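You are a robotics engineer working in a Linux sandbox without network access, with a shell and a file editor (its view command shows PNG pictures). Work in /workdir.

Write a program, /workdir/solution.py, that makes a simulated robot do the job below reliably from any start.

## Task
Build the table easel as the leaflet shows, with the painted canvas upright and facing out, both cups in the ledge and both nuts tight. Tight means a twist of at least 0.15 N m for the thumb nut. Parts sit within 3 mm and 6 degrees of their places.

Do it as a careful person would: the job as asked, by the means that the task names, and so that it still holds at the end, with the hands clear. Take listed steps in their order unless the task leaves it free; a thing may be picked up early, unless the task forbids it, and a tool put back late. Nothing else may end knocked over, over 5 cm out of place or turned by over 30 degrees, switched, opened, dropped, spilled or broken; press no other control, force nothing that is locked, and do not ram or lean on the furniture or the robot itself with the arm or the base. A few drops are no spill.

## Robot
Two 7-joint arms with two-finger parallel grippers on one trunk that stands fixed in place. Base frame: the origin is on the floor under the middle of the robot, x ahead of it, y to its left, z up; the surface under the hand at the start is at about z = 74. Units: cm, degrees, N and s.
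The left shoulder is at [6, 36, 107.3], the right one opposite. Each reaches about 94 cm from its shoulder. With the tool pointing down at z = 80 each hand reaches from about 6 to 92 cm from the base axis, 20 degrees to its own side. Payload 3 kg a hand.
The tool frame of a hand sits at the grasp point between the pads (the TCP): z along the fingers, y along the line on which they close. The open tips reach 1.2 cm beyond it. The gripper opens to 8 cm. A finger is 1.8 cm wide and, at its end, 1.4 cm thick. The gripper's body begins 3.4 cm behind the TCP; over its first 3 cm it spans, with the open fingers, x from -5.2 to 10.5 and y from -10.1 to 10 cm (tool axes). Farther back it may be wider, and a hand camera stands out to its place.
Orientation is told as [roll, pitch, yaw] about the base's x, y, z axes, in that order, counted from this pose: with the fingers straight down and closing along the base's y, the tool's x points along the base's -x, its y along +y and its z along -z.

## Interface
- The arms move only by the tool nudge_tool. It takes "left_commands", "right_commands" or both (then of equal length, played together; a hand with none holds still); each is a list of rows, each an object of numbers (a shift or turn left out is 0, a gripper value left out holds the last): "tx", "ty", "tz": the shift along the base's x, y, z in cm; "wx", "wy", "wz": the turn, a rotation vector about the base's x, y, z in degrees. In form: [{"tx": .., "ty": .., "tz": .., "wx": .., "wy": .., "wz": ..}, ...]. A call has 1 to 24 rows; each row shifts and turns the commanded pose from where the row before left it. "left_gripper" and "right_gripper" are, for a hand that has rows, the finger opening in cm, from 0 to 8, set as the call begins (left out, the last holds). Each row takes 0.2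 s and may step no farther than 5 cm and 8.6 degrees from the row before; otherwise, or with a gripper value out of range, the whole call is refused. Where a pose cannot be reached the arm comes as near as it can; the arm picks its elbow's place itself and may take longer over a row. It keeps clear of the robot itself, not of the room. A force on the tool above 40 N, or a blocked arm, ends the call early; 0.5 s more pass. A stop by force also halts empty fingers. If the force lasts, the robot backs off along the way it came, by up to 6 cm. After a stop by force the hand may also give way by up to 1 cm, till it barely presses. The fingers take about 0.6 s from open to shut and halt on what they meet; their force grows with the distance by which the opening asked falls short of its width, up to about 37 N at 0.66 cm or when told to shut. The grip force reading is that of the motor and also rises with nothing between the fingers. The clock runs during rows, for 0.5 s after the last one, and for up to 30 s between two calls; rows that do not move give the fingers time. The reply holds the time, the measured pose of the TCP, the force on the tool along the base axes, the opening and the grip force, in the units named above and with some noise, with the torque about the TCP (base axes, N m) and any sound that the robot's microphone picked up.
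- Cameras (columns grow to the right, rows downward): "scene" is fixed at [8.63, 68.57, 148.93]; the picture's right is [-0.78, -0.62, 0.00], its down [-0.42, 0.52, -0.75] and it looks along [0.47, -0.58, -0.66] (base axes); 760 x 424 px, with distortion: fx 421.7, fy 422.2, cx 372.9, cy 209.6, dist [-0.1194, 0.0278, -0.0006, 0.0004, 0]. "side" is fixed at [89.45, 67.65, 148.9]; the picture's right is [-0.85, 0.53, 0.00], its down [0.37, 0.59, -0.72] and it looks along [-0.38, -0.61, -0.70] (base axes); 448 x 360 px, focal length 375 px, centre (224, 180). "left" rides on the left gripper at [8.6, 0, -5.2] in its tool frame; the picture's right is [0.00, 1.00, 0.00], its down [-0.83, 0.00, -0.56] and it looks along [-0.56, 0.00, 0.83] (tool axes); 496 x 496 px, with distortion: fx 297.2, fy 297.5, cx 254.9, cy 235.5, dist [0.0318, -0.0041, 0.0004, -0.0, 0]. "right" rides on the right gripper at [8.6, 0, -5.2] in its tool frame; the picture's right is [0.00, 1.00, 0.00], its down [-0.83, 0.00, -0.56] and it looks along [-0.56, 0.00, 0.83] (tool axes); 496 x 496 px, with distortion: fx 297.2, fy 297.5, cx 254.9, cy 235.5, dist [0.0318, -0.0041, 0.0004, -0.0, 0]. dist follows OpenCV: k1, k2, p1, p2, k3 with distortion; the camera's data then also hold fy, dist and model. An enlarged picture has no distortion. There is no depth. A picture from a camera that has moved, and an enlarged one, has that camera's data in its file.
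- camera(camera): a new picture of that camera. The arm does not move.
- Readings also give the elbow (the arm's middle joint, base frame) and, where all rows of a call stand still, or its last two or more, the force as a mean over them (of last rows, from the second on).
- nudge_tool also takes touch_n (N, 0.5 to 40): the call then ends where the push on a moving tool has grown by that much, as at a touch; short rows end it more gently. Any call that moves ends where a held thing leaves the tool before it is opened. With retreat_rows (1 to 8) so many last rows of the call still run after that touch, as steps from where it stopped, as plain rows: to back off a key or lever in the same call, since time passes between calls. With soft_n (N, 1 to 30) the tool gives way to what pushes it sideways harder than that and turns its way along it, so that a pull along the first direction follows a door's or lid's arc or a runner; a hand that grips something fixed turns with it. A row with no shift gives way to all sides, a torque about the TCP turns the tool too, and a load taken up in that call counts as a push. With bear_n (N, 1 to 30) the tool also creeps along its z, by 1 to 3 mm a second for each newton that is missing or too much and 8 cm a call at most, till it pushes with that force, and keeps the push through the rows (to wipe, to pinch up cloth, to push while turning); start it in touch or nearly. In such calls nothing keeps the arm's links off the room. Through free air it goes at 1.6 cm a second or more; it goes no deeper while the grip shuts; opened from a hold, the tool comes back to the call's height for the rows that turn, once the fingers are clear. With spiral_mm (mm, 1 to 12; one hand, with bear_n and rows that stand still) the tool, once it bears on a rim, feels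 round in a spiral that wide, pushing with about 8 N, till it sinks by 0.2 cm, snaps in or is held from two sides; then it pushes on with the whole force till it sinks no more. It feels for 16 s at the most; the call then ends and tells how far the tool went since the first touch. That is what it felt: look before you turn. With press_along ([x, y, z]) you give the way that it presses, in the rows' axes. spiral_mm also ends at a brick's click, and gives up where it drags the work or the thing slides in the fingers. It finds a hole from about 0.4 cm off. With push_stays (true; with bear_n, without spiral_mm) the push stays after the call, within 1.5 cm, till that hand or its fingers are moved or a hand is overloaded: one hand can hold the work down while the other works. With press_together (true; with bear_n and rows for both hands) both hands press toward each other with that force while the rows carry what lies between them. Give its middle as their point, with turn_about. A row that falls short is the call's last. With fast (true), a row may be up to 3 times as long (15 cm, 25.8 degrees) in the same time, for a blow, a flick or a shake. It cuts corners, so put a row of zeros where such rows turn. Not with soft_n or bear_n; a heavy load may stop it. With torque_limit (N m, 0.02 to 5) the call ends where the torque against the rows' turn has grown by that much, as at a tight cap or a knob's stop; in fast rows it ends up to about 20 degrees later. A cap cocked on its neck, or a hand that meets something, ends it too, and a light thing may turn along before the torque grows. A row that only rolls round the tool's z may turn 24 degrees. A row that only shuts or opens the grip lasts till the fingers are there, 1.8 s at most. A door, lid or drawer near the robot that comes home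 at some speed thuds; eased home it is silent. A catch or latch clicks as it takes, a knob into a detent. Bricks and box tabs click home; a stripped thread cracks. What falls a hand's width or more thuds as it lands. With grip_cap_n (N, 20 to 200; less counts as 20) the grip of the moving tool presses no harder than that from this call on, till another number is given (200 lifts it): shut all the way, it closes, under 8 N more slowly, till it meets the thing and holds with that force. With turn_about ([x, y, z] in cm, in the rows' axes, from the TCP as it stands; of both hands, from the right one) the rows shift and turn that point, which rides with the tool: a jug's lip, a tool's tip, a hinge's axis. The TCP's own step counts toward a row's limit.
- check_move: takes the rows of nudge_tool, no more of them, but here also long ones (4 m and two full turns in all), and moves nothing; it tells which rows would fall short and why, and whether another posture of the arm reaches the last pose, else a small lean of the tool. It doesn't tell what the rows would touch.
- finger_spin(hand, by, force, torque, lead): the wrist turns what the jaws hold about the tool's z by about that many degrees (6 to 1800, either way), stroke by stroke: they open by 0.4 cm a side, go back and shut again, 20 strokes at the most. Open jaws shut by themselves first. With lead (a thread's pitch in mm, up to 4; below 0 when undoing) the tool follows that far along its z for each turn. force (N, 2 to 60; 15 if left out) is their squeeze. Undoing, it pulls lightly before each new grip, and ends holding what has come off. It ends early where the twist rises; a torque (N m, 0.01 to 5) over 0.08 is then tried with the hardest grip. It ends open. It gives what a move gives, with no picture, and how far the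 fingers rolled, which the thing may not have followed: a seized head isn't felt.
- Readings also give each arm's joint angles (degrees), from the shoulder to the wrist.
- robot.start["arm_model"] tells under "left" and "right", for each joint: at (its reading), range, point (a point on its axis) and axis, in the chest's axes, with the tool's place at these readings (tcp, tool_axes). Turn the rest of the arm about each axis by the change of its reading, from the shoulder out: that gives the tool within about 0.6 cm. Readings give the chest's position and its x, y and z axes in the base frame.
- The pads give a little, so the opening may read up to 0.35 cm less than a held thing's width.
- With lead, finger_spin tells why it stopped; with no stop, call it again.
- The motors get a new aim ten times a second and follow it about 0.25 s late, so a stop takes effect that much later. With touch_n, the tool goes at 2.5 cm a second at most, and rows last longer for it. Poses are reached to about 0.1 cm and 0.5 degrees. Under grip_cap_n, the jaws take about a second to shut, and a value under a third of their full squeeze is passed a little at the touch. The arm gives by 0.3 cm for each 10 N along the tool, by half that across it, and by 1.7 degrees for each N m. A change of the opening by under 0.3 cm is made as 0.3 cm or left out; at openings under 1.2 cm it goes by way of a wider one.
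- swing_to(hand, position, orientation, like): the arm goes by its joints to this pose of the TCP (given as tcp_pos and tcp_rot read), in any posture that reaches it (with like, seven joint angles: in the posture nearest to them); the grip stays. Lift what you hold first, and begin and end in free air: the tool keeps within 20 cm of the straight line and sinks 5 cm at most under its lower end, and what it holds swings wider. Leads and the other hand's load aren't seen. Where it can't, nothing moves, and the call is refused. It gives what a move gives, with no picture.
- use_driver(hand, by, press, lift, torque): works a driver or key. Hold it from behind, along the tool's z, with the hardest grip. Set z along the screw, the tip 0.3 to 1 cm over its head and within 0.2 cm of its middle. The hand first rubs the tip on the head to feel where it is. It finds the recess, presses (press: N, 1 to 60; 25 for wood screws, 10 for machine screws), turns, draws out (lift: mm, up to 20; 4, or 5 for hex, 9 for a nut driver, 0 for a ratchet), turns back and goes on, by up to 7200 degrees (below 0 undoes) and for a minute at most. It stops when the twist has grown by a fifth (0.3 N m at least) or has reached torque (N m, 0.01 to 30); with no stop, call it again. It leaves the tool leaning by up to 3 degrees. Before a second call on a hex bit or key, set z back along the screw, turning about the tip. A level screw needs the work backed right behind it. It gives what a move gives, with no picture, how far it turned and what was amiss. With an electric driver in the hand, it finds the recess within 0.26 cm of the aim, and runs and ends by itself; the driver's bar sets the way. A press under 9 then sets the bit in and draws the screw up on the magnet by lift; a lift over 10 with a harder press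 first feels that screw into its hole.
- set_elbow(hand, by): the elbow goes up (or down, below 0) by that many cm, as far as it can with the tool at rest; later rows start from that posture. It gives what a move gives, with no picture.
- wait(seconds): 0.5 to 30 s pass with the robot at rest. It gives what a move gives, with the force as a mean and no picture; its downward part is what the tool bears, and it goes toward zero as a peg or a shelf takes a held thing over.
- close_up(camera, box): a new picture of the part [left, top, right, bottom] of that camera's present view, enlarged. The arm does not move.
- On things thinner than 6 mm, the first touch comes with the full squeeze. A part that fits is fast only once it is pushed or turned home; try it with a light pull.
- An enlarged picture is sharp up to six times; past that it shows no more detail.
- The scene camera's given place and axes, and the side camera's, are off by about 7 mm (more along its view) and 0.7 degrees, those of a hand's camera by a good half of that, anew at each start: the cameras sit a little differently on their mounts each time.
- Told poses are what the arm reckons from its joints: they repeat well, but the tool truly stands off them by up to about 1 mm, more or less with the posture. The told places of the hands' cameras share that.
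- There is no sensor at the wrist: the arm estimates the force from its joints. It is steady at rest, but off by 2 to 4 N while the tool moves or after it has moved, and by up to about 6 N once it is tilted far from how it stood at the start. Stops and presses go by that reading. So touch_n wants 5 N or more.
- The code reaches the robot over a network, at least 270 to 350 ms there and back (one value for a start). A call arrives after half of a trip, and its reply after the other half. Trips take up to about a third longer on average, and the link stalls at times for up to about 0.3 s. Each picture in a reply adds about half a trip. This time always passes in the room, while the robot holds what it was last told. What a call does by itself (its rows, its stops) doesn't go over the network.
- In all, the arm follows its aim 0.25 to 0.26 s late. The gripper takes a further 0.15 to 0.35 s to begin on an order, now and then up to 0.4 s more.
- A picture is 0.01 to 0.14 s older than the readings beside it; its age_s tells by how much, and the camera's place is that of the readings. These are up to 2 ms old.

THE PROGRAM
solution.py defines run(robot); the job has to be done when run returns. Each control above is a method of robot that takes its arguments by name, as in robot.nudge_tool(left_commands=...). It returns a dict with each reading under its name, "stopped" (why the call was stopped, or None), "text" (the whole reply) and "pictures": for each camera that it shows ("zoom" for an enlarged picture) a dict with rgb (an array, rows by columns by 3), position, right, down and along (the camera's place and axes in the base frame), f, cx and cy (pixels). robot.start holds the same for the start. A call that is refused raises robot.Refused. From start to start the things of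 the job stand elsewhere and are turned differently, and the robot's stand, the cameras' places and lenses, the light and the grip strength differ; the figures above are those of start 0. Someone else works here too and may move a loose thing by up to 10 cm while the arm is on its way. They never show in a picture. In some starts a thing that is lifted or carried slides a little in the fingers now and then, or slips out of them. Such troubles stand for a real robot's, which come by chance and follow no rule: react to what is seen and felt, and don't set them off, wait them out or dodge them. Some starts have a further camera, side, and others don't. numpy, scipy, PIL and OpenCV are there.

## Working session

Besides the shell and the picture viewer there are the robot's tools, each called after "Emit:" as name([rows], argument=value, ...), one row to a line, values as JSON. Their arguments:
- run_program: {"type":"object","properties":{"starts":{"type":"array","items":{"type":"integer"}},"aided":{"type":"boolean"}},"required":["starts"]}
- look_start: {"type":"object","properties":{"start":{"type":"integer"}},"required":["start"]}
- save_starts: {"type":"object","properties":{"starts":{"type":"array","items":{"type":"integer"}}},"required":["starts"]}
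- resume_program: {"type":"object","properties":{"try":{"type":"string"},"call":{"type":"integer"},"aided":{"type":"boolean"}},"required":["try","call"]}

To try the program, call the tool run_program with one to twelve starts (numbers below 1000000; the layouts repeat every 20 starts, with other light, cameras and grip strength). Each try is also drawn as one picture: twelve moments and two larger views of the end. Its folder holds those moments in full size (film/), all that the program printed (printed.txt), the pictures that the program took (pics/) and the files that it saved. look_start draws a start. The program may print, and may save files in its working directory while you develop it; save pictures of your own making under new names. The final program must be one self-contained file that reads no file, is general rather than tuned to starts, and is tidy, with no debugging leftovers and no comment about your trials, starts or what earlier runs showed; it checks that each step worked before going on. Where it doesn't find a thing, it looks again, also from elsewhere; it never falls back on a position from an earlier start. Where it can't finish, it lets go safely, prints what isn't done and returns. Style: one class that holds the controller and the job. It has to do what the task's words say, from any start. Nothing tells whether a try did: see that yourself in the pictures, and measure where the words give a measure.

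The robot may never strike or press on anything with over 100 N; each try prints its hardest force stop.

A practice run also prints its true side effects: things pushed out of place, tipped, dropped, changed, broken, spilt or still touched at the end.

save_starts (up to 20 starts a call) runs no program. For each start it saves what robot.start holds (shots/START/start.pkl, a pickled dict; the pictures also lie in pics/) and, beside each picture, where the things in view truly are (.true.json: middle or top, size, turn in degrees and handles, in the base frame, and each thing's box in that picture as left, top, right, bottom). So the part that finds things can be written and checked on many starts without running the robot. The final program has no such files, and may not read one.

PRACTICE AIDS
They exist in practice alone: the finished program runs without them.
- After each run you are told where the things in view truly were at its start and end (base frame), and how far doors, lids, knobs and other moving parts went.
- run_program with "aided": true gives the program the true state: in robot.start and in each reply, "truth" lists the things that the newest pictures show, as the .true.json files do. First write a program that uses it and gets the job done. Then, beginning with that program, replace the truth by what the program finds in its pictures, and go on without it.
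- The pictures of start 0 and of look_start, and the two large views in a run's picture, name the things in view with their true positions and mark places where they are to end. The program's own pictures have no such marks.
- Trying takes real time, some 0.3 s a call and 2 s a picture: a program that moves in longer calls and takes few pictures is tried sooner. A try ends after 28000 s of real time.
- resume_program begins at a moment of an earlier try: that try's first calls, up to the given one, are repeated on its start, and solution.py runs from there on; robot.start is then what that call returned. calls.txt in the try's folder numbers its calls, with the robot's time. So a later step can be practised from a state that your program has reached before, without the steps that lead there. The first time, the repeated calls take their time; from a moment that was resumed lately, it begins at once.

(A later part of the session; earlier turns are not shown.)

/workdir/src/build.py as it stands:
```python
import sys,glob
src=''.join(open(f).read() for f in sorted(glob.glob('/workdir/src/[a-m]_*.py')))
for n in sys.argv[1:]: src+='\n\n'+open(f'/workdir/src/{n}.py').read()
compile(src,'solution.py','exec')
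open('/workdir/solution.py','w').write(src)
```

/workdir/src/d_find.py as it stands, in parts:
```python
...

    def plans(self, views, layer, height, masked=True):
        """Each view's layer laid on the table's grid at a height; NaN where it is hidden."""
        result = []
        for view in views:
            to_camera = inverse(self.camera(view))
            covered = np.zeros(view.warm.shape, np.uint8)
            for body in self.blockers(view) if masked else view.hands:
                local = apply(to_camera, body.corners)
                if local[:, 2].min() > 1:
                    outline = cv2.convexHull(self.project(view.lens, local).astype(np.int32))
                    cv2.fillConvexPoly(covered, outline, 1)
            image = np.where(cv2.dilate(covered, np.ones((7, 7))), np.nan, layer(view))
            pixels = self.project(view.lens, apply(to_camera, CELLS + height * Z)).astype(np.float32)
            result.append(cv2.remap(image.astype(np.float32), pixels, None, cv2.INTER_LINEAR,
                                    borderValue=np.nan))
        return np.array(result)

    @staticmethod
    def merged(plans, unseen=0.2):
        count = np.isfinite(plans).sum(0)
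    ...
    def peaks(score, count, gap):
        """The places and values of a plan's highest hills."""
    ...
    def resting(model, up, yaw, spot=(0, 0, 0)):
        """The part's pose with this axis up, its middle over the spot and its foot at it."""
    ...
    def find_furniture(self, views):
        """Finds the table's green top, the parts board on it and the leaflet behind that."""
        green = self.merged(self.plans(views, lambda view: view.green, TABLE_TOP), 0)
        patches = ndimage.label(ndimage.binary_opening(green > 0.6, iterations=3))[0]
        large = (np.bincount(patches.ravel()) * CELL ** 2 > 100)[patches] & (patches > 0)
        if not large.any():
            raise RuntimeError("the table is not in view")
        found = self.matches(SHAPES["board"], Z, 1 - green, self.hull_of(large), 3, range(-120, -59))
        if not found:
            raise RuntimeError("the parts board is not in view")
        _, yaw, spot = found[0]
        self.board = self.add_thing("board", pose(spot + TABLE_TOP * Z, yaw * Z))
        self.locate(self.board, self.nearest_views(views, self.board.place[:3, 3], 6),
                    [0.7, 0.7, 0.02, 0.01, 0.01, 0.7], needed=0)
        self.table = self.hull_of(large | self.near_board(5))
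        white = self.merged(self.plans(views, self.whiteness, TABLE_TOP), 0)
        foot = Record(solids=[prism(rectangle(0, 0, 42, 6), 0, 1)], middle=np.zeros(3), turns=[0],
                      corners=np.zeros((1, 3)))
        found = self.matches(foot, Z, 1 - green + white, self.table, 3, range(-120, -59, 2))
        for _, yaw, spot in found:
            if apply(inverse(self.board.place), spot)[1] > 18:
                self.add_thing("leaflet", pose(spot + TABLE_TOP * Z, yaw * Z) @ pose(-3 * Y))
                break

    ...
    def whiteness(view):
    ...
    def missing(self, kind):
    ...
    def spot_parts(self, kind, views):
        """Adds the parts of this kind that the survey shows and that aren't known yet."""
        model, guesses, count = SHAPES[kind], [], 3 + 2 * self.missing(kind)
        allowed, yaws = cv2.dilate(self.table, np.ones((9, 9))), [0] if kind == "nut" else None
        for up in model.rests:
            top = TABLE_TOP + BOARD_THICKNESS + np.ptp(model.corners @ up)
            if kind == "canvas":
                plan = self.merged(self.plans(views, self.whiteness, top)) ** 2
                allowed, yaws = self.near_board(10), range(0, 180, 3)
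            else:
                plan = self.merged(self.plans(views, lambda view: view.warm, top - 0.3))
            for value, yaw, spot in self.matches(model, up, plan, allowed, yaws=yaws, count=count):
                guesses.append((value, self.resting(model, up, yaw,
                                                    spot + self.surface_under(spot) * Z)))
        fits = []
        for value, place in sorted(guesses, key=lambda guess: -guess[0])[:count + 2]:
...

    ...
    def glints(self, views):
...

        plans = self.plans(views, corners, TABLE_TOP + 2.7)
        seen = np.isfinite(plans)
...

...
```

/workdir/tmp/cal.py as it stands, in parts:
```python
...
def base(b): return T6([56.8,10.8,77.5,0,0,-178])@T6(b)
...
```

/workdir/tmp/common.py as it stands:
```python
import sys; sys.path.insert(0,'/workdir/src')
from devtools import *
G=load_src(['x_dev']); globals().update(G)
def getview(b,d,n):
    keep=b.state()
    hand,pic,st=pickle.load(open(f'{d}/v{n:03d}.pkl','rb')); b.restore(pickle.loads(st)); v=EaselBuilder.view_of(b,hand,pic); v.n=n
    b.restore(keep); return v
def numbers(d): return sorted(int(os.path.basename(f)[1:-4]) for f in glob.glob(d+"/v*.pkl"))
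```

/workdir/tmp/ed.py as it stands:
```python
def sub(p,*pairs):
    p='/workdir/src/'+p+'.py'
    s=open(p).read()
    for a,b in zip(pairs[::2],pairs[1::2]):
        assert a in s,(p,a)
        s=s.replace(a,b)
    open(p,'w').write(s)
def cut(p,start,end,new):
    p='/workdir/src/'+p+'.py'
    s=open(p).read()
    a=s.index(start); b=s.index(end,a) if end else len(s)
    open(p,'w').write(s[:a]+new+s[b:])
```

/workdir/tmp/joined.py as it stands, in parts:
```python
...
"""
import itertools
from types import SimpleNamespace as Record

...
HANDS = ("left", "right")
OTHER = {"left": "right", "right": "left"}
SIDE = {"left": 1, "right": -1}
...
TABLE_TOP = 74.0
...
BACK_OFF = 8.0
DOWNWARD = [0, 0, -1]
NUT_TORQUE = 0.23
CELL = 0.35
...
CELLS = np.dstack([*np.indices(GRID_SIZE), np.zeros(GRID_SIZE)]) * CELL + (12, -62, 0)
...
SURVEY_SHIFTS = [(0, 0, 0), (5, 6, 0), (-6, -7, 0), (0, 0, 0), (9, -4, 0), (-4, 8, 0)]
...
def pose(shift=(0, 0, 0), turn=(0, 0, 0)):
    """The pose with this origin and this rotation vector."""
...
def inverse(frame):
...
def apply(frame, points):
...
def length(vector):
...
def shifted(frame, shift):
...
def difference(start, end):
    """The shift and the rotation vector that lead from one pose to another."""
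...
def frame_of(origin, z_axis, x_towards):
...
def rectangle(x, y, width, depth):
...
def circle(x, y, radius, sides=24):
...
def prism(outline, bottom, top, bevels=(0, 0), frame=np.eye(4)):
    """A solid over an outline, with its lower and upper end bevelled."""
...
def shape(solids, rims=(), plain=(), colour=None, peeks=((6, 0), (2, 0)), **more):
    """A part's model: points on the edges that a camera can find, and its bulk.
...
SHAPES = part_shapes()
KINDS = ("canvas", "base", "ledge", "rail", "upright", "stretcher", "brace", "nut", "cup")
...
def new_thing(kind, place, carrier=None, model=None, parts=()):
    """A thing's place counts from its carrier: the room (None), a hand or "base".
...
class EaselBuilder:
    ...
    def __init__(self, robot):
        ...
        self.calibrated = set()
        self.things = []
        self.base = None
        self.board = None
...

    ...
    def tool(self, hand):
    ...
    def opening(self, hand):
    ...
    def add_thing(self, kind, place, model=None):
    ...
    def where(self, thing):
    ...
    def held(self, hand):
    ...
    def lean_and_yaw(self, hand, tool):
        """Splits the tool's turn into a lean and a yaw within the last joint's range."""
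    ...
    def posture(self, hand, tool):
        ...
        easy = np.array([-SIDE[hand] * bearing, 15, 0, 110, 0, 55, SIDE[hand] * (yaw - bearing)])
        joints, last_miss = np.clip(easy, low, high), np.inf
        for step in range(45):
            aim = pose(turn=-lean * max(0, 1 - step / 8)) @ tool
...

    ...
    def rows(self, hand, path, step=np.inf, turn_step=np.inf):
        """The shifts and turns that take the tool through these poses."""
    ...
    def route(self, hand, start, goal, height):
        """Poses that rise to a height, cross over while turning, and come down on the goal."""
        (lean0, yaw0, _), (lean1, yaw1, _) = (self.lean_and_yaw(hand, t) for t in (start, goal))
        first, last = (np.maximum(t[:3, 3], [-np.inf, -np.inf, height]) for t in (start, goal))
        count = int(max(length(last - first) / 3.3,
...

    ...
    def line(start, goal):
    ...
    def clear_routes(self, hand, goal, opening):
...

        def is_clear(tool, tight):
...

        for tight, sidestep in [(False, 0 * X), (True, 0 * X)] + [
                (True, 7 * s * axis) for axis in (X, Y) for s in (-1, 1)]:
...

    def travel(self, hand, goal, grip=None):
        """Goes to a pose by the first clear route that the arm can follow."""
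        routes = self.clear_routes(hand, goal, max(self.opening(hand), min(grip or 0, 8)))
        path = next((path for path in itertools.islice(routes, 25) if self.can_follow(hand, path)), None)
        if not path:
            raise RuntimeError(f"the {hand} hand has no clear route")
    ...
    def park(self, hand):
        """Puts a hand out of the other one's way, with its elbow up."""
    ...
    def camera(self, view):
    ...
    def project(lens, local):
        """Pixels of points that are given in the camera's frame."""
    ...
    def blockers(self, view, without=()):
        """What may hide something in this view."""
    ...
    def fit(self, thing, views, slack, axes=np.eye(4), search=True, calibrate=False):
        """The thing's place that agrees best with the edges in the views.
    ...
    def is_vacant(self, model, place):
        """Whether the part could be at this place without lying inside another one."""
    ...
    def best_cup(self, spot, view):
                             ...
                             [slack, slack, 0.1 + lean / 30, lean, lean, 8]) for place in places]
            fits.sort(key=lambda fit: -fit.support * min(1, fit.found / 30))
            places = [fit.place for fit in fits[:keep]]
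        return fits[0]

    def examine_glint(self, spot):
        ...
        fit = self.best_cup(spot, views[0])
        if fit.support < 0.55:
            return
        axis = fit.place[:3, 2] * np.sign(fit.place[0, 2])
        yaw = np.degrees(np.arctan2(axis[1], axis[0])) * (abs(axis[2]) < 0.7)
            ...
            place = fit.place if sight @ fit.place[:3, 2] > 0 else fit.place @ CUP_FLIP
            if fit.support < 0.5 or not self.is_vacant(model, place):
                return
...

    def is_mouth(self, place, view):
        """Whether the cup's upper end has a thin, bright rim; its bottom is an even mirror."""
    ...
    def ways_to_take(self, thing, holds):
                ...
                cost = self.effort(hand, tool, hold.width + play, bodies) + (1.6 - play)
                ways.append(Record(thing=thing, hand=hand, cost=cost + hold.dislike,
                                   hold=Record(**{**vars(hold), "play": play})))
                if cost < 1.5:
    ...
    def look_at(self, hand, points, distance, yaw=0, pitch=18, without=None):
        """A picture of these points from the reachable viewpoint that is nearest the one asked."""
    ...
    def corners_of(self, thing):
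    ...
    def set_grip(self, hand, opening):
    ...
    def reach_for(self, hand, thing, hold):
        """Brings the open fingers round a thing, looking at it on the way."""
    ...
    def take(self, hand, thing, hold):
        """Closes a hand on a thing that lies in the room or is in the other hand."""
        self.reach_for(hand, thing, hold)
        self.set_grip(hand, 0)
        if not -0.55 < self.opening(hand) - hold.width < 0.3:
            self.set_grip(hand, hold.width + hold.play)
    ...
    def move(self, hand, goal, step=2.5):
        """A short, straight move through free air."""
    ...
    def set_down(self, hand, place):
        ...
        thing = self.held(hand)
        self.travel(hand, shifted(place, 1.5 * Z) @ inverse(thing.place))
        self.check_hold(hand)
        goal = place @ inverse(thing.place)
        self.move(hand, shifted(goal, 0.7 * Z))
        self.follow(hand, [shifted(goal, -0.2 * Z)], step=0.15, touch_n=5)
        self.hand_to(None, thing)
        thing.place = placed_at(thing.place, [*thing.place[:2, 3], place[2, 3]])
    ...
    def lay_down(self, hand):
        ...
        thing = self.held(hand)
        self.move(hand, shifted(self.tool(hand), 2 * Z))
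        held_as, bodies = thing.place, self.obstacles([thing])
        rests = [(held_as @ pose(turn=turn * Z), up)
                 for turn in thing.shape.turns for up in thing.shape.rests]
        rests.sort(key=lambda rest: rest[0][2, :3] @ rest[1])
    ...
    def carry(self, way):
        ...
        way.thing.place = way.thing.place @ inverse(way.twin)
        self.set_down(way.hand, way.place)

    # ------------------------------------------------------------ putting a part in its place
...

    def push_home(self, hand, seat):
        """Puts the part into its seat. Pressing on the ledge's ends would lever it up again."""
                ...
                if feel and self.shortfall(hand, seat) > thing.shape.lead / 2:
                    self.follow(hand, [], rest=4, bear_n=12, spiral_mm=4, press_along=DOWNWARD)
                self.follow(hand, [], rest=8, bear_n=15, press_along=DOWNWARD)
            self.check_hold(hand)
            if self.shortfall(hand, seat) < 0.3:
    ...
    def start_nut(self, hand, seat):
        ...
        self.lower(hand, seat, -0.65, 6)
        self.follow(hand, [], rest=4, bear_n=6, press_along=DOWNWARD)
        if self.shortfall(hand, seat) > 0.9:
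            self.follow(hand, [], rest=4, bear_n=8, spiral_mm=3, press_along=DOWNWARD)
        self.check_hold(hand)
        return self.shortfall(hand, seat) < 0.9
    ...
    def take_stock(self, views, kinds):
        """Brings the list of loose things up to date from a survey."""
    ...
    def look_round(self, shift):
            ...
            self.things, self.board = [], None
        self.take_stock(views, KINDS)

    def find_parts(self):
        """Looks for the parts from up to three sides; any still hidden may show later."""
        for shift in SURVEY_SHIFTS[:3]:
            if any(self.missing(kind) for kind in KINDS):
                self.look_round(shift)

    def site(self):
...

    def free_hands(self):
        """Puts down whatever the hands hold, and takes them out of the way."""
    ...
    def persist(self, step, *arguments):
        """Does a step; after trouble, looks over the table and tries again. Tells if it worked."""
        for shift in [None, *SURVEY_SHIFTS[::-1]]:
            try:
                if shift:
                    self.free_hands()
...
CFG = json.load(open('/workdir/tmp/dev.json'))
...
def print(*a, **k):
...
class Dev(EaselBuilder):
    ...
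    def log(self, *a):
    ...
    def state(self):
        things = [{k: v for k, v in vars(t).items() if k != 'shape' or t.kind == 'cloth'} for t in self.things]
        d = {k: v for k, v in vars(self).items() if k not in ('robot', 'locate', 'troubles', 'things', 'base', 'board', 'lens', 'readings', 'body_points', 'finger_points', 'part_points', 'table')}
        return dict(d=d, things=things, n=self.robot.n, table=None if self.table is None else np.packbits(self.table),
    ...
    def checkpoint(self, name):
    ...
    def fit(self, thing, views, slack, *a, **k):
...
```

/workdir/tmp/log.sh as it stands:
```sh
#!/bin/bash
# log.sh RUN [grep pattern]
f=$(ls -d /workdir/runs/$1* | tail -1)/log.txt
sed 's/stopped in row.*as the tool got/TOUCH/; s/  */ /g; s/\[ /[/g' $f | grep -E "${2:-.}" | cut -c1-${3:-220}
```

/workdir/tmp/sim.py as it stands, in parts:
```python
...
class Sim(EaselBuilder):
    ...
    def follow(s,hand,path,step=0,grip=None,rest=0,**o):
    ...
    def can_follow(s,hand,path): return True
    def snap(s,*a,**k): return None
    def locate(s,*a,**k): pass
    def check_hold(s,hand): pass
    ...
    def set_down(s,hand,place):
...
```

```bash
cd /workdir && cp -r src tmp/src_035 && cat > tmp/e.py <<'EOF'
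from ed import *
# ---- cups
sub('d_find','''        if fit.support < 0.55:
            return
''','''        if fit.support < 0.3 or not self.is_steel(fit.place, views[0]):
            return
''','''            if fit.support < 0.5 or not self.is_vacant(model, place):''','''            if fit.support < 0.4 or not self.is_vacant(model, place):''',
'''            fits.sort(key=lambda fit: -fit.support * min(1, fit.found / 30))
''','''            fits.sort(key=lambda fit: -fit.support * min(1, fit.found / 30)
                      - 0.3 * self.is_steel(fit.place, view))
''','''    def is_mouth(self''','''    def is_steel(self, place, view):
        """Whether the view is colourless and has bright and dark spots where the cup would be."""
        middle = apply(inverse(self.camera(view)) @ place, SHAPES["cup"].middle)
        disc = [middle + (x, y, 0) for radius in (0.3, 0.6, 0.9, 1.2) for x, y in circle(0, 0, radius)]
        pixels = self.project(view.lens, np.array(disc)).T[::-1]
        coloured, brightness = (ndimage.map_coordinates(np.float32(layer), pixels, order=1)
                                for layer in (view.green | view.warm, view.brightness))
        return coloured.mean() < 0.1 and np.percentile(brightness, 95) > 1.27 * np.percentile(brightness, 15)

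    def is_mouth(self''')
# ---- winding and routes
sub('b_motion','''        joints, last_miss = np.clip(easy, low, high), np.inf
''','''        if not low[6] - 12 < easy[6] < high[6] + 12:
            return None
        joints, last_miss = np.clip(easy, low, high), np.inf
''','''        (lean0, yaw0, _), (lean1, yaw1, _) = (self.lean_and_yaw(hand, t) for t in (start, goal))
''','''        (lean0, yaw0, bearing), (lean1, yaw1, _) = (self.lean_and_yaw(hand, t) for t in (start, goal))
        wound = bearing + SIDE[hand] * self.readings[f"{hand}_joint angles"][6]
        yaw0 += 360 * round((wound - yaw0) / 360)
''')
cut('b_motion','        for tight, sidestep in','    def travel','''        steps = [7 * X, -7 * X, 7 * Y, -7 * Y, 15 * SIDE[hand] * Y]
        detours = ([(start, goal)] * 2 + [(shifted(start, step), goal) for step in steps]
                   + [(start, shifted(goal, step)) for step in steps])
        for number, (first, last) in enumerate(detours):
            paths = (self.line(start, first) + self.route(hand, first, last, height) + self.line(last, goal)
                     for height in [0, *np.arange(min(start[2, 3], goal[2, 3]) + 4, 135, 4)])
            yield from itertools.islice(
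                (path for path in paths if all(is_clear(tool, number > 0) for tool in path)), 3)

''')
sub('b_motion','''        path = next((path for path in itertools.islice(routes, 25) if self.can_follow(hand, path)), None)
''','''        path = next((path for path in routes if self.can_follow(hand, path)), None)
''','''        self.things = []
        self.base = None''','''        self.holds_used = []
        self.holds_failed = []
        self.things = []
        self.base = None''')
# ---- other holds after trouble
sub('e_plan','''                ways.append(Record(thing=thing, hand=hand, cost=cost + hold.dislike,
''','''                failures = sum(h == hand and frame is hold.frame for h, frame in self.holds_failed)
                ways.append(Record(thing=thing, hand=hand, cost=cost + hold.dislike + failures,
''')
sub('f_handle','''        self.reach_for(hand, thing, hold)
        self.set_grip(hand, 0)
''','''        self.holds_used.append((hand, hold.frame))
        self.reach_for(hand, thing, hold)
        self.set_grip(hand, 0)
''')
sub('g_job','''        for shift in [None, *SURVEY_SHIFTS[::-1]]:
            try:
''','''        self.holds_used = []
        for shift in [None, *SURVEY_SHIFTS[::-1]]:
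            self.holds_failed = list(self.holds_used)
            try:
''')
# ---- setting down, pressing
sub('f_handle','''        self.travel(hand, shifted(place, 1.5 * Z) @ inverse(thing.place))
        self.check_hold(hand)
        goal = place @ inverse(thing.place)
        self.move(hand, shifted(goal, 0.7 * Z))
        self.follow(hand, [shifted(goal, -0.2 * Z)], step=0.15, touch_n=5)
''','''        goal = place @ inverse(thing.place)
        self.travel(hand, shifted(goal, 0.8 * Z))
        self.follow(hand, [shifted(goal, -0.2 * Z)], step=0.15, touch_n=5)
''','''        self.set_down(way.hand, way.place)
''','''        self.travel(way.hand, shifted(way.place, 1.5 * Z) @ inverse(way.thing.place))
        self.check_hold(way.hand)
        self.set_down(way.hand, way.place)
''','''        self.move(hand, shifted(self.tool(hand), 2 * Z))
        held_as,''','''        self.move(hand, shifted(self.tool(hand), 2 * Z))
        view = self.snap(hand, self.corners_of(thing))
        self.locate(thing, [view], [0.3, 0.06, 0.3, 0.4, 4, 0.4], needed=0)
        held_as,''','''                    self.follow(hand, [], rest=4, bear_n=12, spiral_mm=4, press_along=DOWNWARD)
                self.follow(hand, [], rest=8, bear_n=15, press_along=DOWNWARD)
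''','''                    self.press(hand, 12, 4, spiral_mm=4)
                self.press(hand, 15, 8)
''','''        self.follow(hand, [], rest=4, bear_n=6, press_along=DOWNWARD)
''','''        self.press(hand, 6, 4)
''','''            self.follow(hand, [], rest=4, bear_n=8, spiral_mm=3, press_along=DOWNWARD)
''','''            self.press(hand, 8, 4, spiral_mm=3)
''','''    def push_home(self''','''    def press(self, hand, force, rows, **options):
        """Bears down on the held part for the time of so many rows."""
        stopped = self.follow(hand, [], rest=rows, bear_n=force, press_along=[0, 0, -1], **options)
        if "passed its limit" in (stopped or ""):
            raise RuntimeError(f"something is in the way of the {self.held(hand).kind}")

    def push_home(self''')
sub('a_model','DOWNWARD = [0, 0, -1]\n','')
EOF
cd tmp && python3 e.py && cat sim.py && grep -h "bear_n" ../runs/03[1-5]*/log.txt | sed 's/.*-> //' | cut -c1-130 | sed 's/[0-9.]\+/N/g' | sort | uniq -c | sort -rn | head
```

```text
# planner-level simulation: sim.py [seed] layouts...
from common import *
import re
STATES={}
for f in sorted(glob.glob('/workdir/runs/*/state_-1.pkl')):
    STATES[int(re.search(r'_start(\d+)',f).group(1))%20]=f
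class Sim(EaselBuilder):
    restore=Dev.restore
    notes=None
    def note(s,*a): s.notes.append(' '.join(map(str,a)))
    def set_tool(s,hand,T):
        s.readings[hand+'_tcp_pos']=T[:3,3].copy()
        s.readings[hand+'_tcp_rot']=Rotation.from_matrix(T[:3,:3]@np.diag([-1,1,-1])).as_euler('xyz',degrees=True)
    def follow(s,hand,path,step=0,grip=None,rest=0,**o):
        if grip is not None: s.readings[hand+'_opening']=min(8,grip) if grip else s.width
        if len(path): s.set_tool(hand,path[-1])
        s.calls+=1
    def act(s,control,**a):
        if control=='swing_to': s.set_tool(a['hand'],pose(a['position'],a['orientation'])@TOOL_DOWN)
        if control=='finger_spin':
            th=s.held(a['hand'])
            return 'torque'
    def can_follow(s,hand,path): return True
    def snap(s,*a,**k): return None
    def locate(s,*a,**k): pass
    def check_hold(s,hand): pass
    def find_seat(s,kind,seat,*a): return seat
    def inspect(s,thing): thing.place=thing.seat
    def take(s,hand,thing,hold):
        s.width=hold.width; t=s.where(thing)@hold.frame
        s.note(hand[0].upper()+('h' if thing.carrier else '')+':'+thing.kind[:3]) 
        super().take(hand,thing,hold)
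    def set_down(s,hand,place):
        s.note('down'); super().set_down(hand,place)
    def way_cost(s): pass
def load(L):
    o=offline(STATES[L]); b=Sim(o.robot); b.restore(o.state()); b.notes=[]; b.calls=0
    b.bias={h:np.eye(4) for h in HANDS}
    T=truth(L)
    for name,kind,up in (('dipper cup','cup',Z),('upright','upright',Y)):
        for t in T:
            if t['name']==name and b.missing(kind) and all(length(apply(u.place,u.shape.middle)[:2]-t['centre'][:2])>2 for u in b.loose(kind)):
                c=np.array([*t['centre'][:2],0.]); c[2]=b.surface_under(c)
                b.add_thing(kind,b.resting(SHAPES[kind],up,183 if kind=='upright' else 0,c))
    return b
def disturb(b,rng,thing,anyrest):
    for _ in range(50):
        c=apply(thing.place,thing.shape.middle); a=rng.uniform(0,6.28); r=rng.uniform(3,10)
        spot=c+r*np.array([np.cos(a),np.sin(a),0]); spot[2]=b.surface_under(spot)
        up=thing.shape.rests[rng.integers(len(thing.shape.rests))] if anyrest else max(thing.shape.rests,key=lambda ax:thing.place[2,:3]@ax)
        yaw=heading(pose(turn=swing(thing.place[:3,:3]@up,Z))@thing.place@inverse(b.resting(thing.shape,up,0)))
        pl=b.resting(thing.shape,up,rng.uniform(0,360) if anyrest else yaw+rng.uniform(-30,30),spot)
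        pts=apply(pl,b.part_points[thing.kind])
        pl=shifted(pl,(max(b.surface_under(p) for p in apply(pl,thing.shape.corners))-spot[2])*Z)
        if b.clearance(pts,b.obstacles([thing,b.board]),0)>(0.3 if anyrest else 1) and (np.abs(apply(inverse(b.board.place),spot))[:2]<(42,19)).all():
            thing.place=pl; return
def simulate(L,seed=0,stop=None):
    b=load(L); rng=np.random.default_rng(seed*100+L); t0=time.process_time(); bad=0; worst=0
    for n,(name,f,a) in enumerate([('base',b.position_base,())]+[(k,b.do_step,(k,s)) for k,s in STEPS]):
        if seed and name!='canvas' and b.loose(name):
            r=rng.random()
            if r<.5: disturb(b,rng,b.loose(name)[0],r<.25)
        if stop==n-1: return b
        t1=time.process_time()
        try: f(*a); b.note('|')
        except RuntimeError as e:
            b.note(f'\n   !!{n-1} {name}: {e}',[(apply(t.place,t.shape.middle).round(1),t.place[2,:3].round(1)) for t in b.loose(name)],'\n'); bad+=1
            for h in HANDS:
                if b.held(h): b.held(h).carrier=None; t=None
                b.set_tool(h,pose((58,58*SIDE[h],112),20*SIDE[h]*Z)@TOOL_DOWN)
            if name=='base': b.base.place=b.site()
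            elif not b.seated(a[1]):
                t=b.loose(name)[0]; t.carrier='base'; t.place=t.seat=a[1]
        worst=max(worst,time.process_time()-t1)
    print(f'L{L} s{seed} bad={bad} {time.process_time()-t0:.0f}s max {worst:.0f}s',' '.join(b.notes) if bad or os.environ.get('V') else 'downs=%d'%b.notes.count('down'),flush=True)
if __name__=='__main__':
    for L in map(int,sys.argv[2:]): simulate(L,int(sys.argv[1]))
      4 stopped in row N (right hand): it sank and bears again, or is held from two sides; the commanded pose is now the measured one F [N
      2 stopped in row N (right hand): the force on the tool passed its limit at N N (the readings are from after the stop); the commande
      1 stopped in row N (right hand): it sank and bears again, or is held from two sides; the commanded pose is now the measured one F [-
```

```bash
cd /workdir && cat > tmp/e.py <<'EOF'
from ed import *
cut('d_find','    def plans(self','    @staticmethod\n    def merged','''    def plans(self, views, layer, grid):
        """Each view's layer looked up at a grid of points; NaN where something known hides it."""
        result = []
        for view in views:
            to_camera = inverse(self.camera(view))
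            covered = np.zeros(view.warm.shape, np.uint8)
            for body in self.blockers(view):
                local = apply(to_camera, body.corners)
                if local[:, 2].min() > 1:
                    outline = cv2.convexHull(self.project(view.lens, local).astype(np.int32))
                    cv2.fillConvexPoly(covered, outline, 1)
            image = np.where(cv2.dilate(covered, np.ones((7, 7))), np.nan, layer(view))
            pixels = self.project(view.lens, apply(to_camera, grid)).astype(np.float32)
            result.append(cv2.remap(image.astype(np.float32), pixels, None, cv2.INTER_LINEAR,
                                    borderValue=np.nan))
        return np.array(result)

''')
s=open('/workdir/src/d_find.py').read()
import re
print(re.findall(r'self.plans\(.*',s))
sub('d_find','view.green, TABLE_TOP)','view.green, CELLS + TABLE_TOP * Z)','self.whiteness, TABLE_TOP)','self.whiteness, CELLS + TABLE_TOP * Z)',
 'self.whiteness, top)','self.whiteness, CELLS + top * Z)','view.warm, top - 0.3)','view.warm, CELLS + (top - 0.3) * Z)','corners, TABLE_TOP + 2.7)','corners, CELLS + (TABLE_TOP + 2.7) * Z)')
open('/workdir/src/d_search.py','w').write('''
    # ------------------------------------------------------------ searching for a dropped part

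    def views_round(self, spot):
        """Slanting pictures of the space round a spot, from all sides."""
        views, space = [], apply(pose(spot), prism(rectangle(0, 0, 28, 28), 0, 8).corners)
        for hand in HANDS:
            self.park(OTHER[hand])
            for yaw in (30, 90, 150):
                with contextlib.suppress(RuntimeError):
                    views.append(self.look_at(hand, space, 36, -SIDE[hand] * yaw, -4))
        return views

    def evidence(self, kind, views, grid):
        """Above zero where the views agree on this kind's colour and nothing known explains it."""
        def layer(view):
            coloured = np.uint8(self.whiteness(view) if kind == "canvas" else view.warm)
            return 4.0 * cv2.morphologyEx(coloured, cv2.MORPH_CLOSE, np.ones((7, 7))) - 3

        plans = self.plans(views, layer, grid)
        return np.where(np.isnan(plans).all(0), -1, np.nansum(plans, 0).clip(-3))

    def poses_in(self, kind, volume, grid):
        """Poses in which the part covers most of the evidence in a volume, the best first."""
        model, random = SHAPES[kind], self.random
        points = random.permutation(self.part_points[kind])[:150] - model.middle
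        weights = volume.clip(0).ravel().astype(float) ** 2 + 1e-9
        middles = random.choice(grid.reshape(-1, 3), 1500, p=weights / weights.sum())
        turns, scores = Rotation.random(1500, random).as_matrix(), np.full(1500, -np.inf)
        for width in np.geomspace(1, 0.04, 100):
            moved = middles + random.normal(0, 2 * width, middles.shape)
            turned = Rotation.from_rotvec(random.normal(0, width / 2, middles.shape)).as_matrix() @ turns
            cells = (points @ turned.transpose(0, 2, 1) + moved[:, None] - grid[0, 0, 0]) / CELL
            values = ndimage.map_coordinates(volume, cells.T, order=0, cval=-3).mean(0)
            better = values > scores
            middles[better], turns[better], scores[better] = moved[better], turned[better], values[better]
        chosen = []
        for best in np.argsort(-scores)[:500]:
            place = frame_of(middles[best], turns[best][:, 2], turns[best][:, 0]) @ pose(-model.middle)
            place = self.right_way_up(model, place)
            if scores[best] > 0 and all(length(shift) + length(turn) / 25 > 1.2 for shift, turn in (
                    difference(place, other) for other in chosen[:30])):
                chosen.append(place)
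        return chosen[:30]

    @staticmethod
    def right_way_up(model, place):
        """Of the poses that look the same, the one that is nearest to a known way of resting."""
        twins = [place @ pose(turn=turn * Z) for turn in model.turns]
        return max(twins, key=lambda twin: max(twin[2, :3] @ up for up in model.rests))

    def search_round(self, spot, kinds):
        """Looks for missing parts that may lie anyhow near a spot, also on other things."""
        views = self.views_round(spot)
        grid = np.moveaxis(np.indices((114, 114, 80)), 0, 3) * CELL + [*spot[:2] - 20, TABLE_TOP]
        for kind in kinds if views else ():
            volume = self.evidence(kind, views, grid.reshape(-1, 80, 3)).reshape(grid.shape[:3])
            places = self.poses_in(kind, volume, grid)
            for slack, keep in ((0.4, 6), (0.3, 2), (0.1, 1)):
                fits = [self.fit(new_thing(kind, place), views, [slack] * 3 + [15 * slack] * 3)
                        for place in places]
                fits = sorted(fits, key=lambda fit: -fit.support * fit.found)[:keep]
                places = [fit.place for fit in fits]
            if fits and fits[0].support > 0.55 and self.is_vacant(SHAPES[kind], places[0]):
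                self.add_thing(kind, places[0])

    def search(self, views):
        """Searches the easel, and where the survey shows something strange, for missing parts."""
        for kind in KINDS[2:-1]:
            plan = self.evidence(kind, views, CELLS + (TABLE_TOP + 2.5) * Z).clip(0) * self.table
            spots = self.peaks(cv2.GaussianBlur(plan.astype(np.float32), (0, 0), 1.5 / CELL), 2, 20)
            spots = [spot + TABLE_TOP * Z for spot, value in spots if value > 0.3]
            for spot in spots + [self.base.place[:3, 3]]:
                if self.missing(kind):
                    self.search_round(spot, [kind])
''')
sub('a_model','import itertools\n','import contextlib\nimport itertools\n')
sub('g_job','''        self.take_stock(views, KINDS)
''','''        self.take_stock(views, KINDS)
        if self.holds_failed:
            self.search(views)
''')
sub('x_dev','''    def free_hands(self):''','''    drop_at = None
    drops = 0
    def travel(self, hand, goal, grip=None):
        th = self.held(hand); d = CFG.get('drop')
        if th and d and traceback.extract_stack()[-2].name in d.get('in', ['line_up']) and self.drops < d['max']:
            if not hasattr(Dev, 'rng'): Dev.rng = np.random.default_rng(d.get('seed', 0) + int(self.lens['left']['rgb'].sum()))
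            if Dev.rng.random() < d['p'].get(th.kind, 0): self.drop_at = Dev.rng.uniform(*d['range']); self.drops += 1
        return super().travel(hand, goal, grip)
    def follow(self, hand, path, *a, **k):
        if self.drop_at is None: return super().follow(hand, path, *a, **k)
        th = self.held(hand); pts = np.array([self.tool(hand)[:3, 3]] + [p[:3, 3] for p in path])
        s = np.cumsum(length(np.diff(pts, axis=0))); n = min(int(np.searchsorted(s, s[-1] * self.drop_at)), len(path) - 1); self.drop_at = None
        super().follow(hand, path[:n], rest=0)
        at = apply(self.where(th), th.shape.middle)
        super().follow(hand, path[n:n + 1], grip=self.opening(hand) + 1.5, rest=4)
        self.set_grip(hand, 0)
        self.log('DROP', th.kind, at.round(1), 'on base', apply(inverse(self.base.place), at).round(1))
        return 'the held thing left the tool'
    def search_round(self, spot, kinds):
        n = self.robot.n; k = len(self.things)
        super().search_round(spot, kinds)
        self.log('search', kinds, spot.round(1), 'from', n, [(apply(t.place, t.shape.middle).round(1), t.place[2, :3]) for t in self.things[k:]])
    def look_round(self, shift):
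        super().look_round(shift)
        if self.holds_failed:
            self.log('missing', [k for k in KINDS if self.missing(k)])
            self.checkpoint(f't{self.robot.n}')
    def free_hands(self):''',
"'locate', 'troubles',","'locate', 'troubles', 'holds_used', 'holds_failed', 'drop_at', 'drops',")
EOF
cd tmp && python3 e.py && cd .. && python3 src/build.py x_dev x_run1 && grep "==" runs/035_start142/log.txt | tr '\n' ' ' && grep -c Trouble runs/035_start1*/log.txt; df -h . | tail -1
```

```text
['self.plans(views, lambda view: view.green, TABLE_TOP), 0)', 'self.plans(views, self.whiteness, TABLE_TOP), 0)', 'self.plans(views, lambda view: view.green, TABLE_TOP), 1)', 'self.plans(views, self.whiteness, top)) ** 2', 'self.plans(views, lambda view: view.warm, top - 0.3))', 'self.plans(views, corners, TABLE_TOP + 2.7)']
[74] == -1 cpu 55 [130] == 0 cpu 67 [177] == 1 cpu 76 [208] == 2 cpu 79 [236] == 3 cpu 82 [288] == 4 cpu 92 [341] == 5 cpu 102 [391] == 6 cpu 109 [442] == 7 cpu 117 [503] == 8 cpu 126 [535] == 9 cpu 131 [567] == 10 cpu 138 [624] == 11 cpu 147 [688] == 12 cpu 157 [722] == 13 cpu 166 [755] == 14 cpu 173 runs/035_start140/log.txt:4
runs/035_start142/log.txt:0
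runs/035_start148/log.txt:9
runs/035_start152/log.txt:2
runs/035_start154/log.txt:0
runs/035_start155/log.txt:3
runs/035_start156/log.txt:6
runs/035_start157/log.txt:0
runs/035_start158/log.txt:0
runs/035_start159/log.txt:5
/dev/vda        252G   14G   69G  17% /
```

```bash
cd /workdir && cat > tmp/e.py <<'EOF'
from ed import *
sub('g_job','''        self.take_stock(views, KINDS)
        if self.holds_failed:
            self.search(views)
''','''        self.take_stock(views, KINDS)
        return views
''','''                    self.look_round(shift)
                step''','''                    self.search(self.look_round(shift))
                step''')
sub('x_dev','''    def look_round(self, shift):
        super().look_round(shift)
        if self.holds_failed:
            self.log('missing', [k for k in KINDS if self.missing(k)])
            self.checkpoint(f't{self.robot.n}')
''','''    def search(self, views):
        super().search(views)
        self.log('missing', [k for k in KINDS if self.missing(k)])
        self.checkpoint(f't{self.robot.n}')
    def persist(self, *a):
        self.troubles = 0
        return super().persist(*a)
''',"if Dev.rng.random() < d['p'].get(th.kind, 0):","if not hasattr(Dev, 'first'): Dev.first = Dev.rng.integers(d.get('spread', 1))\n            if sum(t.seat is not None for t in self.things) >= Dev.first and self.troubles < d.get('again', 1) and Dev.rng.random() < d['p'].get(th.kind, 0):")
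EOF
cd tmp && python3 e.py && cd .. && python3 src/build.py x_dev x_run1 && echo '{"verbose":1,"tries":4,"state":"/workdir/runs/035_start142/state_5.pkl","first":5,"last":7,"drop":{"max":4,"p":{"brace":1},"range":[0.85,1]}}' > tmp/dev.json
```

```text
(no output)
```

Emit:
resume_program(try="035_start142", call=341)

```text
start 142: the program ran to its end; ended at 1828 s after 584 calls; force stops 4, the hardest at 40 N; side effects: easel brace0 is still touched; easel brace1 is still touched; picture: runs/036_start142/film.png
truly, at the start (base frame, cm): easel base middle [64.9, 17.0, 76.2], turned -90.0 degrees; front stretcher middle [60.6, 39.0, 75.8], turned -90.0 degrees; upright middle [50.9, 42.5, 75.8], turned -144.0 degrees; corner brace middle [52.2, 3.0, 75.6], turned -110.0 degrees; corner brace middle [52.2, -4.7, 75.6], turned -110.0 degrees; upright middle [55.9, 42.5, 75.8], turned -144.0 degrees; corner brace middle [52.2, -12.4, 75.6], turned -110.0 degrees; corner brace middle [52.2, -20.1, 75.6], turned -110.0 degrees; canvas ledge middle [71.3, 44.6, 75.8], turned 113.0 degrees; painted canvas middle [74.4, -5.0, 82.4], turned -90.0 degrees; clamp rail middle [66.2, -4.5, 75.8], turned -90.0 degrees; dipper cup middle [48.1, 21.6, 76.6], turned 78.0 degrees; dipper cup middle [69.0, -18.5, 76.6], turned 59.0 degrees; thumb nut middle [59.1, 3.5, 75.5], turned 90.0 degrees; thumb nut middle [59.1, -2.5, 75.5], turned 90.0 degrees; long grey parts board middle [62.9, 17.0, 75.0], turned -90.0 degrees
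truly, at the end (base frame, cm): easel base middle [58.2, 19.9, 76.2], turned -91.0 degrees; front stretcher middle [50.5, 20.0, 77.8], turned 89.0 degrees; upright middle [58.3, 25.9, 88.0], turned -91.0 degrees; corner brace middle [62.9, 13.8, 84.3], turned -91.0 degrees; corner brace middle [61.5, 13.8, 79.7], turned -91.0 degrees; upright middle [58.1, 13.8, 88.0], turned -91.0 degrees; corner brace middle [54.9, 13.9, 79.0], turned 89.0 degrees; corner brace middle [55.2, 25.9, 79.0], turned 89.0 degrees; canvas ledge middle [71.3, 44.6, 75.8], turned 113.0 degrees; painted canvas middle [74.4, -5.0, 82.4], turned -90.0 degrees; clamp rail middle [66.2, -4.5, 75.8], turned -90.0 degrees; dipper cup middle [60.8, -19.1, 76.6], turned 78.0 degrees; dipper cup middle [69.0, -18.5, 76.6], turned 59.0 degrees; thumb nut middle [58.8, -9.2, 75.5], turned 92.0 degrees; thumb nut middle [59.1, -2.5, 75.5], turned 90.0 degrees; long grey parts board middle [62.9, 17.0, 75.0], turned -90.0 degrees
[401] Trouble: the left hand did not arrive (the held thing left the tool).
[544] Trouble: the left hand was stopped (stopped in row 3 (left hand): the force on the tool passed its limit at 40 N (the readings are from after the stop)).
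[669] Trouble: the left hand was stopped (stopped in row 4 (left hand): the force on the tool passed its limit at 40 N (the readings are from after the stop)).
[851] Trouble: the left hand was stopped (stopped in row 2 (left hand): the force on the tool passed its limit at 40 N (the readings are from after the stop)).
[925] Trouble: the left hand was stopped (stopped in row 3 (left hand): the force on the tool passed its limit at 40 N (the readings are from after the stop)).
[925] 021, in free_hands
    if self.troubles > CFG.get('tries', 99): raise SystemError('dev: enough')
                                             ^^^^^^^^^^^^^^^^^^^^^^^^^^^^^^^^
SystemError: dev: enough
```

```bash
cd /workdir && bash tmp/log.sh 036 . 200 | grep -v "fit cup" | head -40; ls runs/036_start142/v*.pkl | sed 's/.*v//; s/.pkl//' | head -60 | tr '\n' ' '
```

```text
[345] take brace left at [52.1 -3.9 76.3] z [-0. -0.05 -1. ] x [0.01 1. -0.05]
[349] fit brace@None v349 sup [0.41] n=39 d [0.1 0.17 0.14] [0.6 0.3 0.2] sd [0.02 0.02 0.03]
[362] nudge_tool left {'touch_n': 5} -> TOUCH F [0.6, -0.5, 0.8] at [52.82 -14.21 76.42] op 4.26
[368] take brace right at [52.8 -14.2 76.4] z [-0. -0.21 -0.98] x [0.01 0.98 -0.21]
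[371] fit brace@None v371 sup [0.44] n=42 d [0.05 0.13 0.15] [-0.5 0.4 -0. ] sd [0. 0.02 0.02]
[378] fit brace@right v378 sup [0.34] n=28 d [0.11 0.07 -0.1 ] [-0.6 -0.4 -0.2] sd [0.03 0.01 0.02]
[382] take brace left at [56.9 -3.1 102.4] z [-0.25 -0.77 -0.59] x [-0.86 -0.1 0.5 ]
[385] fit brace@right v385 sup [0.28] n=11 d [-0.03 -0.01 0.01] [0.3 -0.7 0.1] sd [0.14 0.02 0.19]
[401] DROP brace [64.9 14.1 88.4] on base [5.9 6.6 13.4]
Trouble: the left hand did not arrive (the held thing left the tool).
[401] free_hands
[439] search ['brace'] [79.9 -56.4 74. ] from 427 []
[465] search ['brace'] [74.3 -36.1 74. ] from 439 []
[490] search ['brace'] [58.3 20. 75. ] from 465 []
[490] missing ['brace']
[490] == t490 cpu 67
[490] take brace right at [52.1 3.8 76.3] z [-0. 0. -1.] x [-0.01 -1. -0. ]
[493] fit brace@None v493 sup [0.18] n=14 d [-0. -0. 0.01] [0.3 -0.2 0.8] sd [0.01 0.02 0.04]
[500] fit brace@right v500 sup [0.31] n=18 d [-0.19 0.01 0.12] [-0. -0.7 0.1] sd [0.02 0.01 0.02]
[506] nudge_tool right {'touch_n': 5} -> TOUCH F [-0.6, 1.1, -1.0] at [52.37 -2.38 76.59] op 4.26
[508] take brace right at [52.2 -2.5 76.4] z [0.04 -0.04 -1. ] x [-0.7 0.71 -0.05]
[512] fit brace@None v512 sup [0.08] n=7 d [0.09 -0.09 -0.12] [0.1 -0.1 -0.8] sd [0.05 0.04 0.08]
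[519] fit brace@right v519 sup [0.4] n=33 d [-0.05 0.05 -0. ] [-0.1 0.9 0.3] sd [0.02 0.01 0.01]
[522] take brace left at [56.7 -3.1 102.4] z [-0.27 -0.72 -0.64] x [-0.89 -0.05 0.45]
[542] fit brace@left v542 sup [0.49] n=22 d [0.03 0.02 -0.03] [0.2 0.7 -0.3] sd [0.01 0.01 0.02]
[542] fit brace@left v542 sup [0.45] n=21 d [0.13 0.02 -0.07] [0. 2.2 -0.2] sd [0.01 0.01 0.02]
[544] nudge_tool left {} -> stopped in row 3 (left hand): the force on the tool passed its limit at 40 N (the readings are from after the stop); the commanded pose is now the measured one F [1.9, 0.2,
Trouble: the left hand was stopped (stopped in row 3 (left hand): the force on the tool passed its limit at 40 N (the readings are from after the stop); the commanded pose is now the measured one).
[544] free_hands
[546] fit brace@left v546 sup [0.18] n=8 d [-0.07 0.02 0.04] [-0.1 -1.8 0.1] sd [0.02 0.01 0.02]
[546] fit brace@left v546 sup [0.38] n=18 d [-0.16 -0.13 -0.1 ] [0.7 -2.9 -0.5] sd [0.02 0.01 0.01]
[546] fit brace@left v546 sup [0.49] n=21 d [-1.23 0. 1.54] [0.2 -29.6 -0.5] sd [0.04 0.02 0.03]
[551] nudge_tool left {'touch_n': 5} -> TOUCH F [0.4, 0.5, -0.3] at [74.71 15.35 77.37] op 1.36
[575] fit brace@None v575 sup [0.17 0.44 0.28] n=90 d [-0.03 0.26 0.04] [0.1 0.2 -0.4] sd [0.02 0.03 0.04]
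[597] search ['brace'] [75. 16. 74.] from 575 [(array([74.9, 15.9, 77.1]), array([0.01, -1. , -0. ]))]
[622] search ['brace'] [74.6 -36.8 74. ] from 597 []
[646] search ['brace'] [58.5 20. 75. ] from 622 []
[646] missing ['brace']
[646] == t646 cpu 133
[649] take brace left at [74.9 17.2 77.2] z [0.01 -0.83 -0.56] x [-0. -0.56 0.83]
349 351 356 359 371 373 378 382 385 387 396 410 413 416 421 424 427 433 436 439 446 449 452 459 462 465 471 474 477 484 487 490 493 495 500 503 512 514 519 522 525 527 535 539 540 542 543 546 558 561 564 569 572 575 580 583 586 591 594 597 
```

```bash
cd /workdir && export OMP_NUM_THREADS=1; python3 tmp/views.py 036 3 471 474 477 484 487 490 && echo ok
```

```text
ok
```

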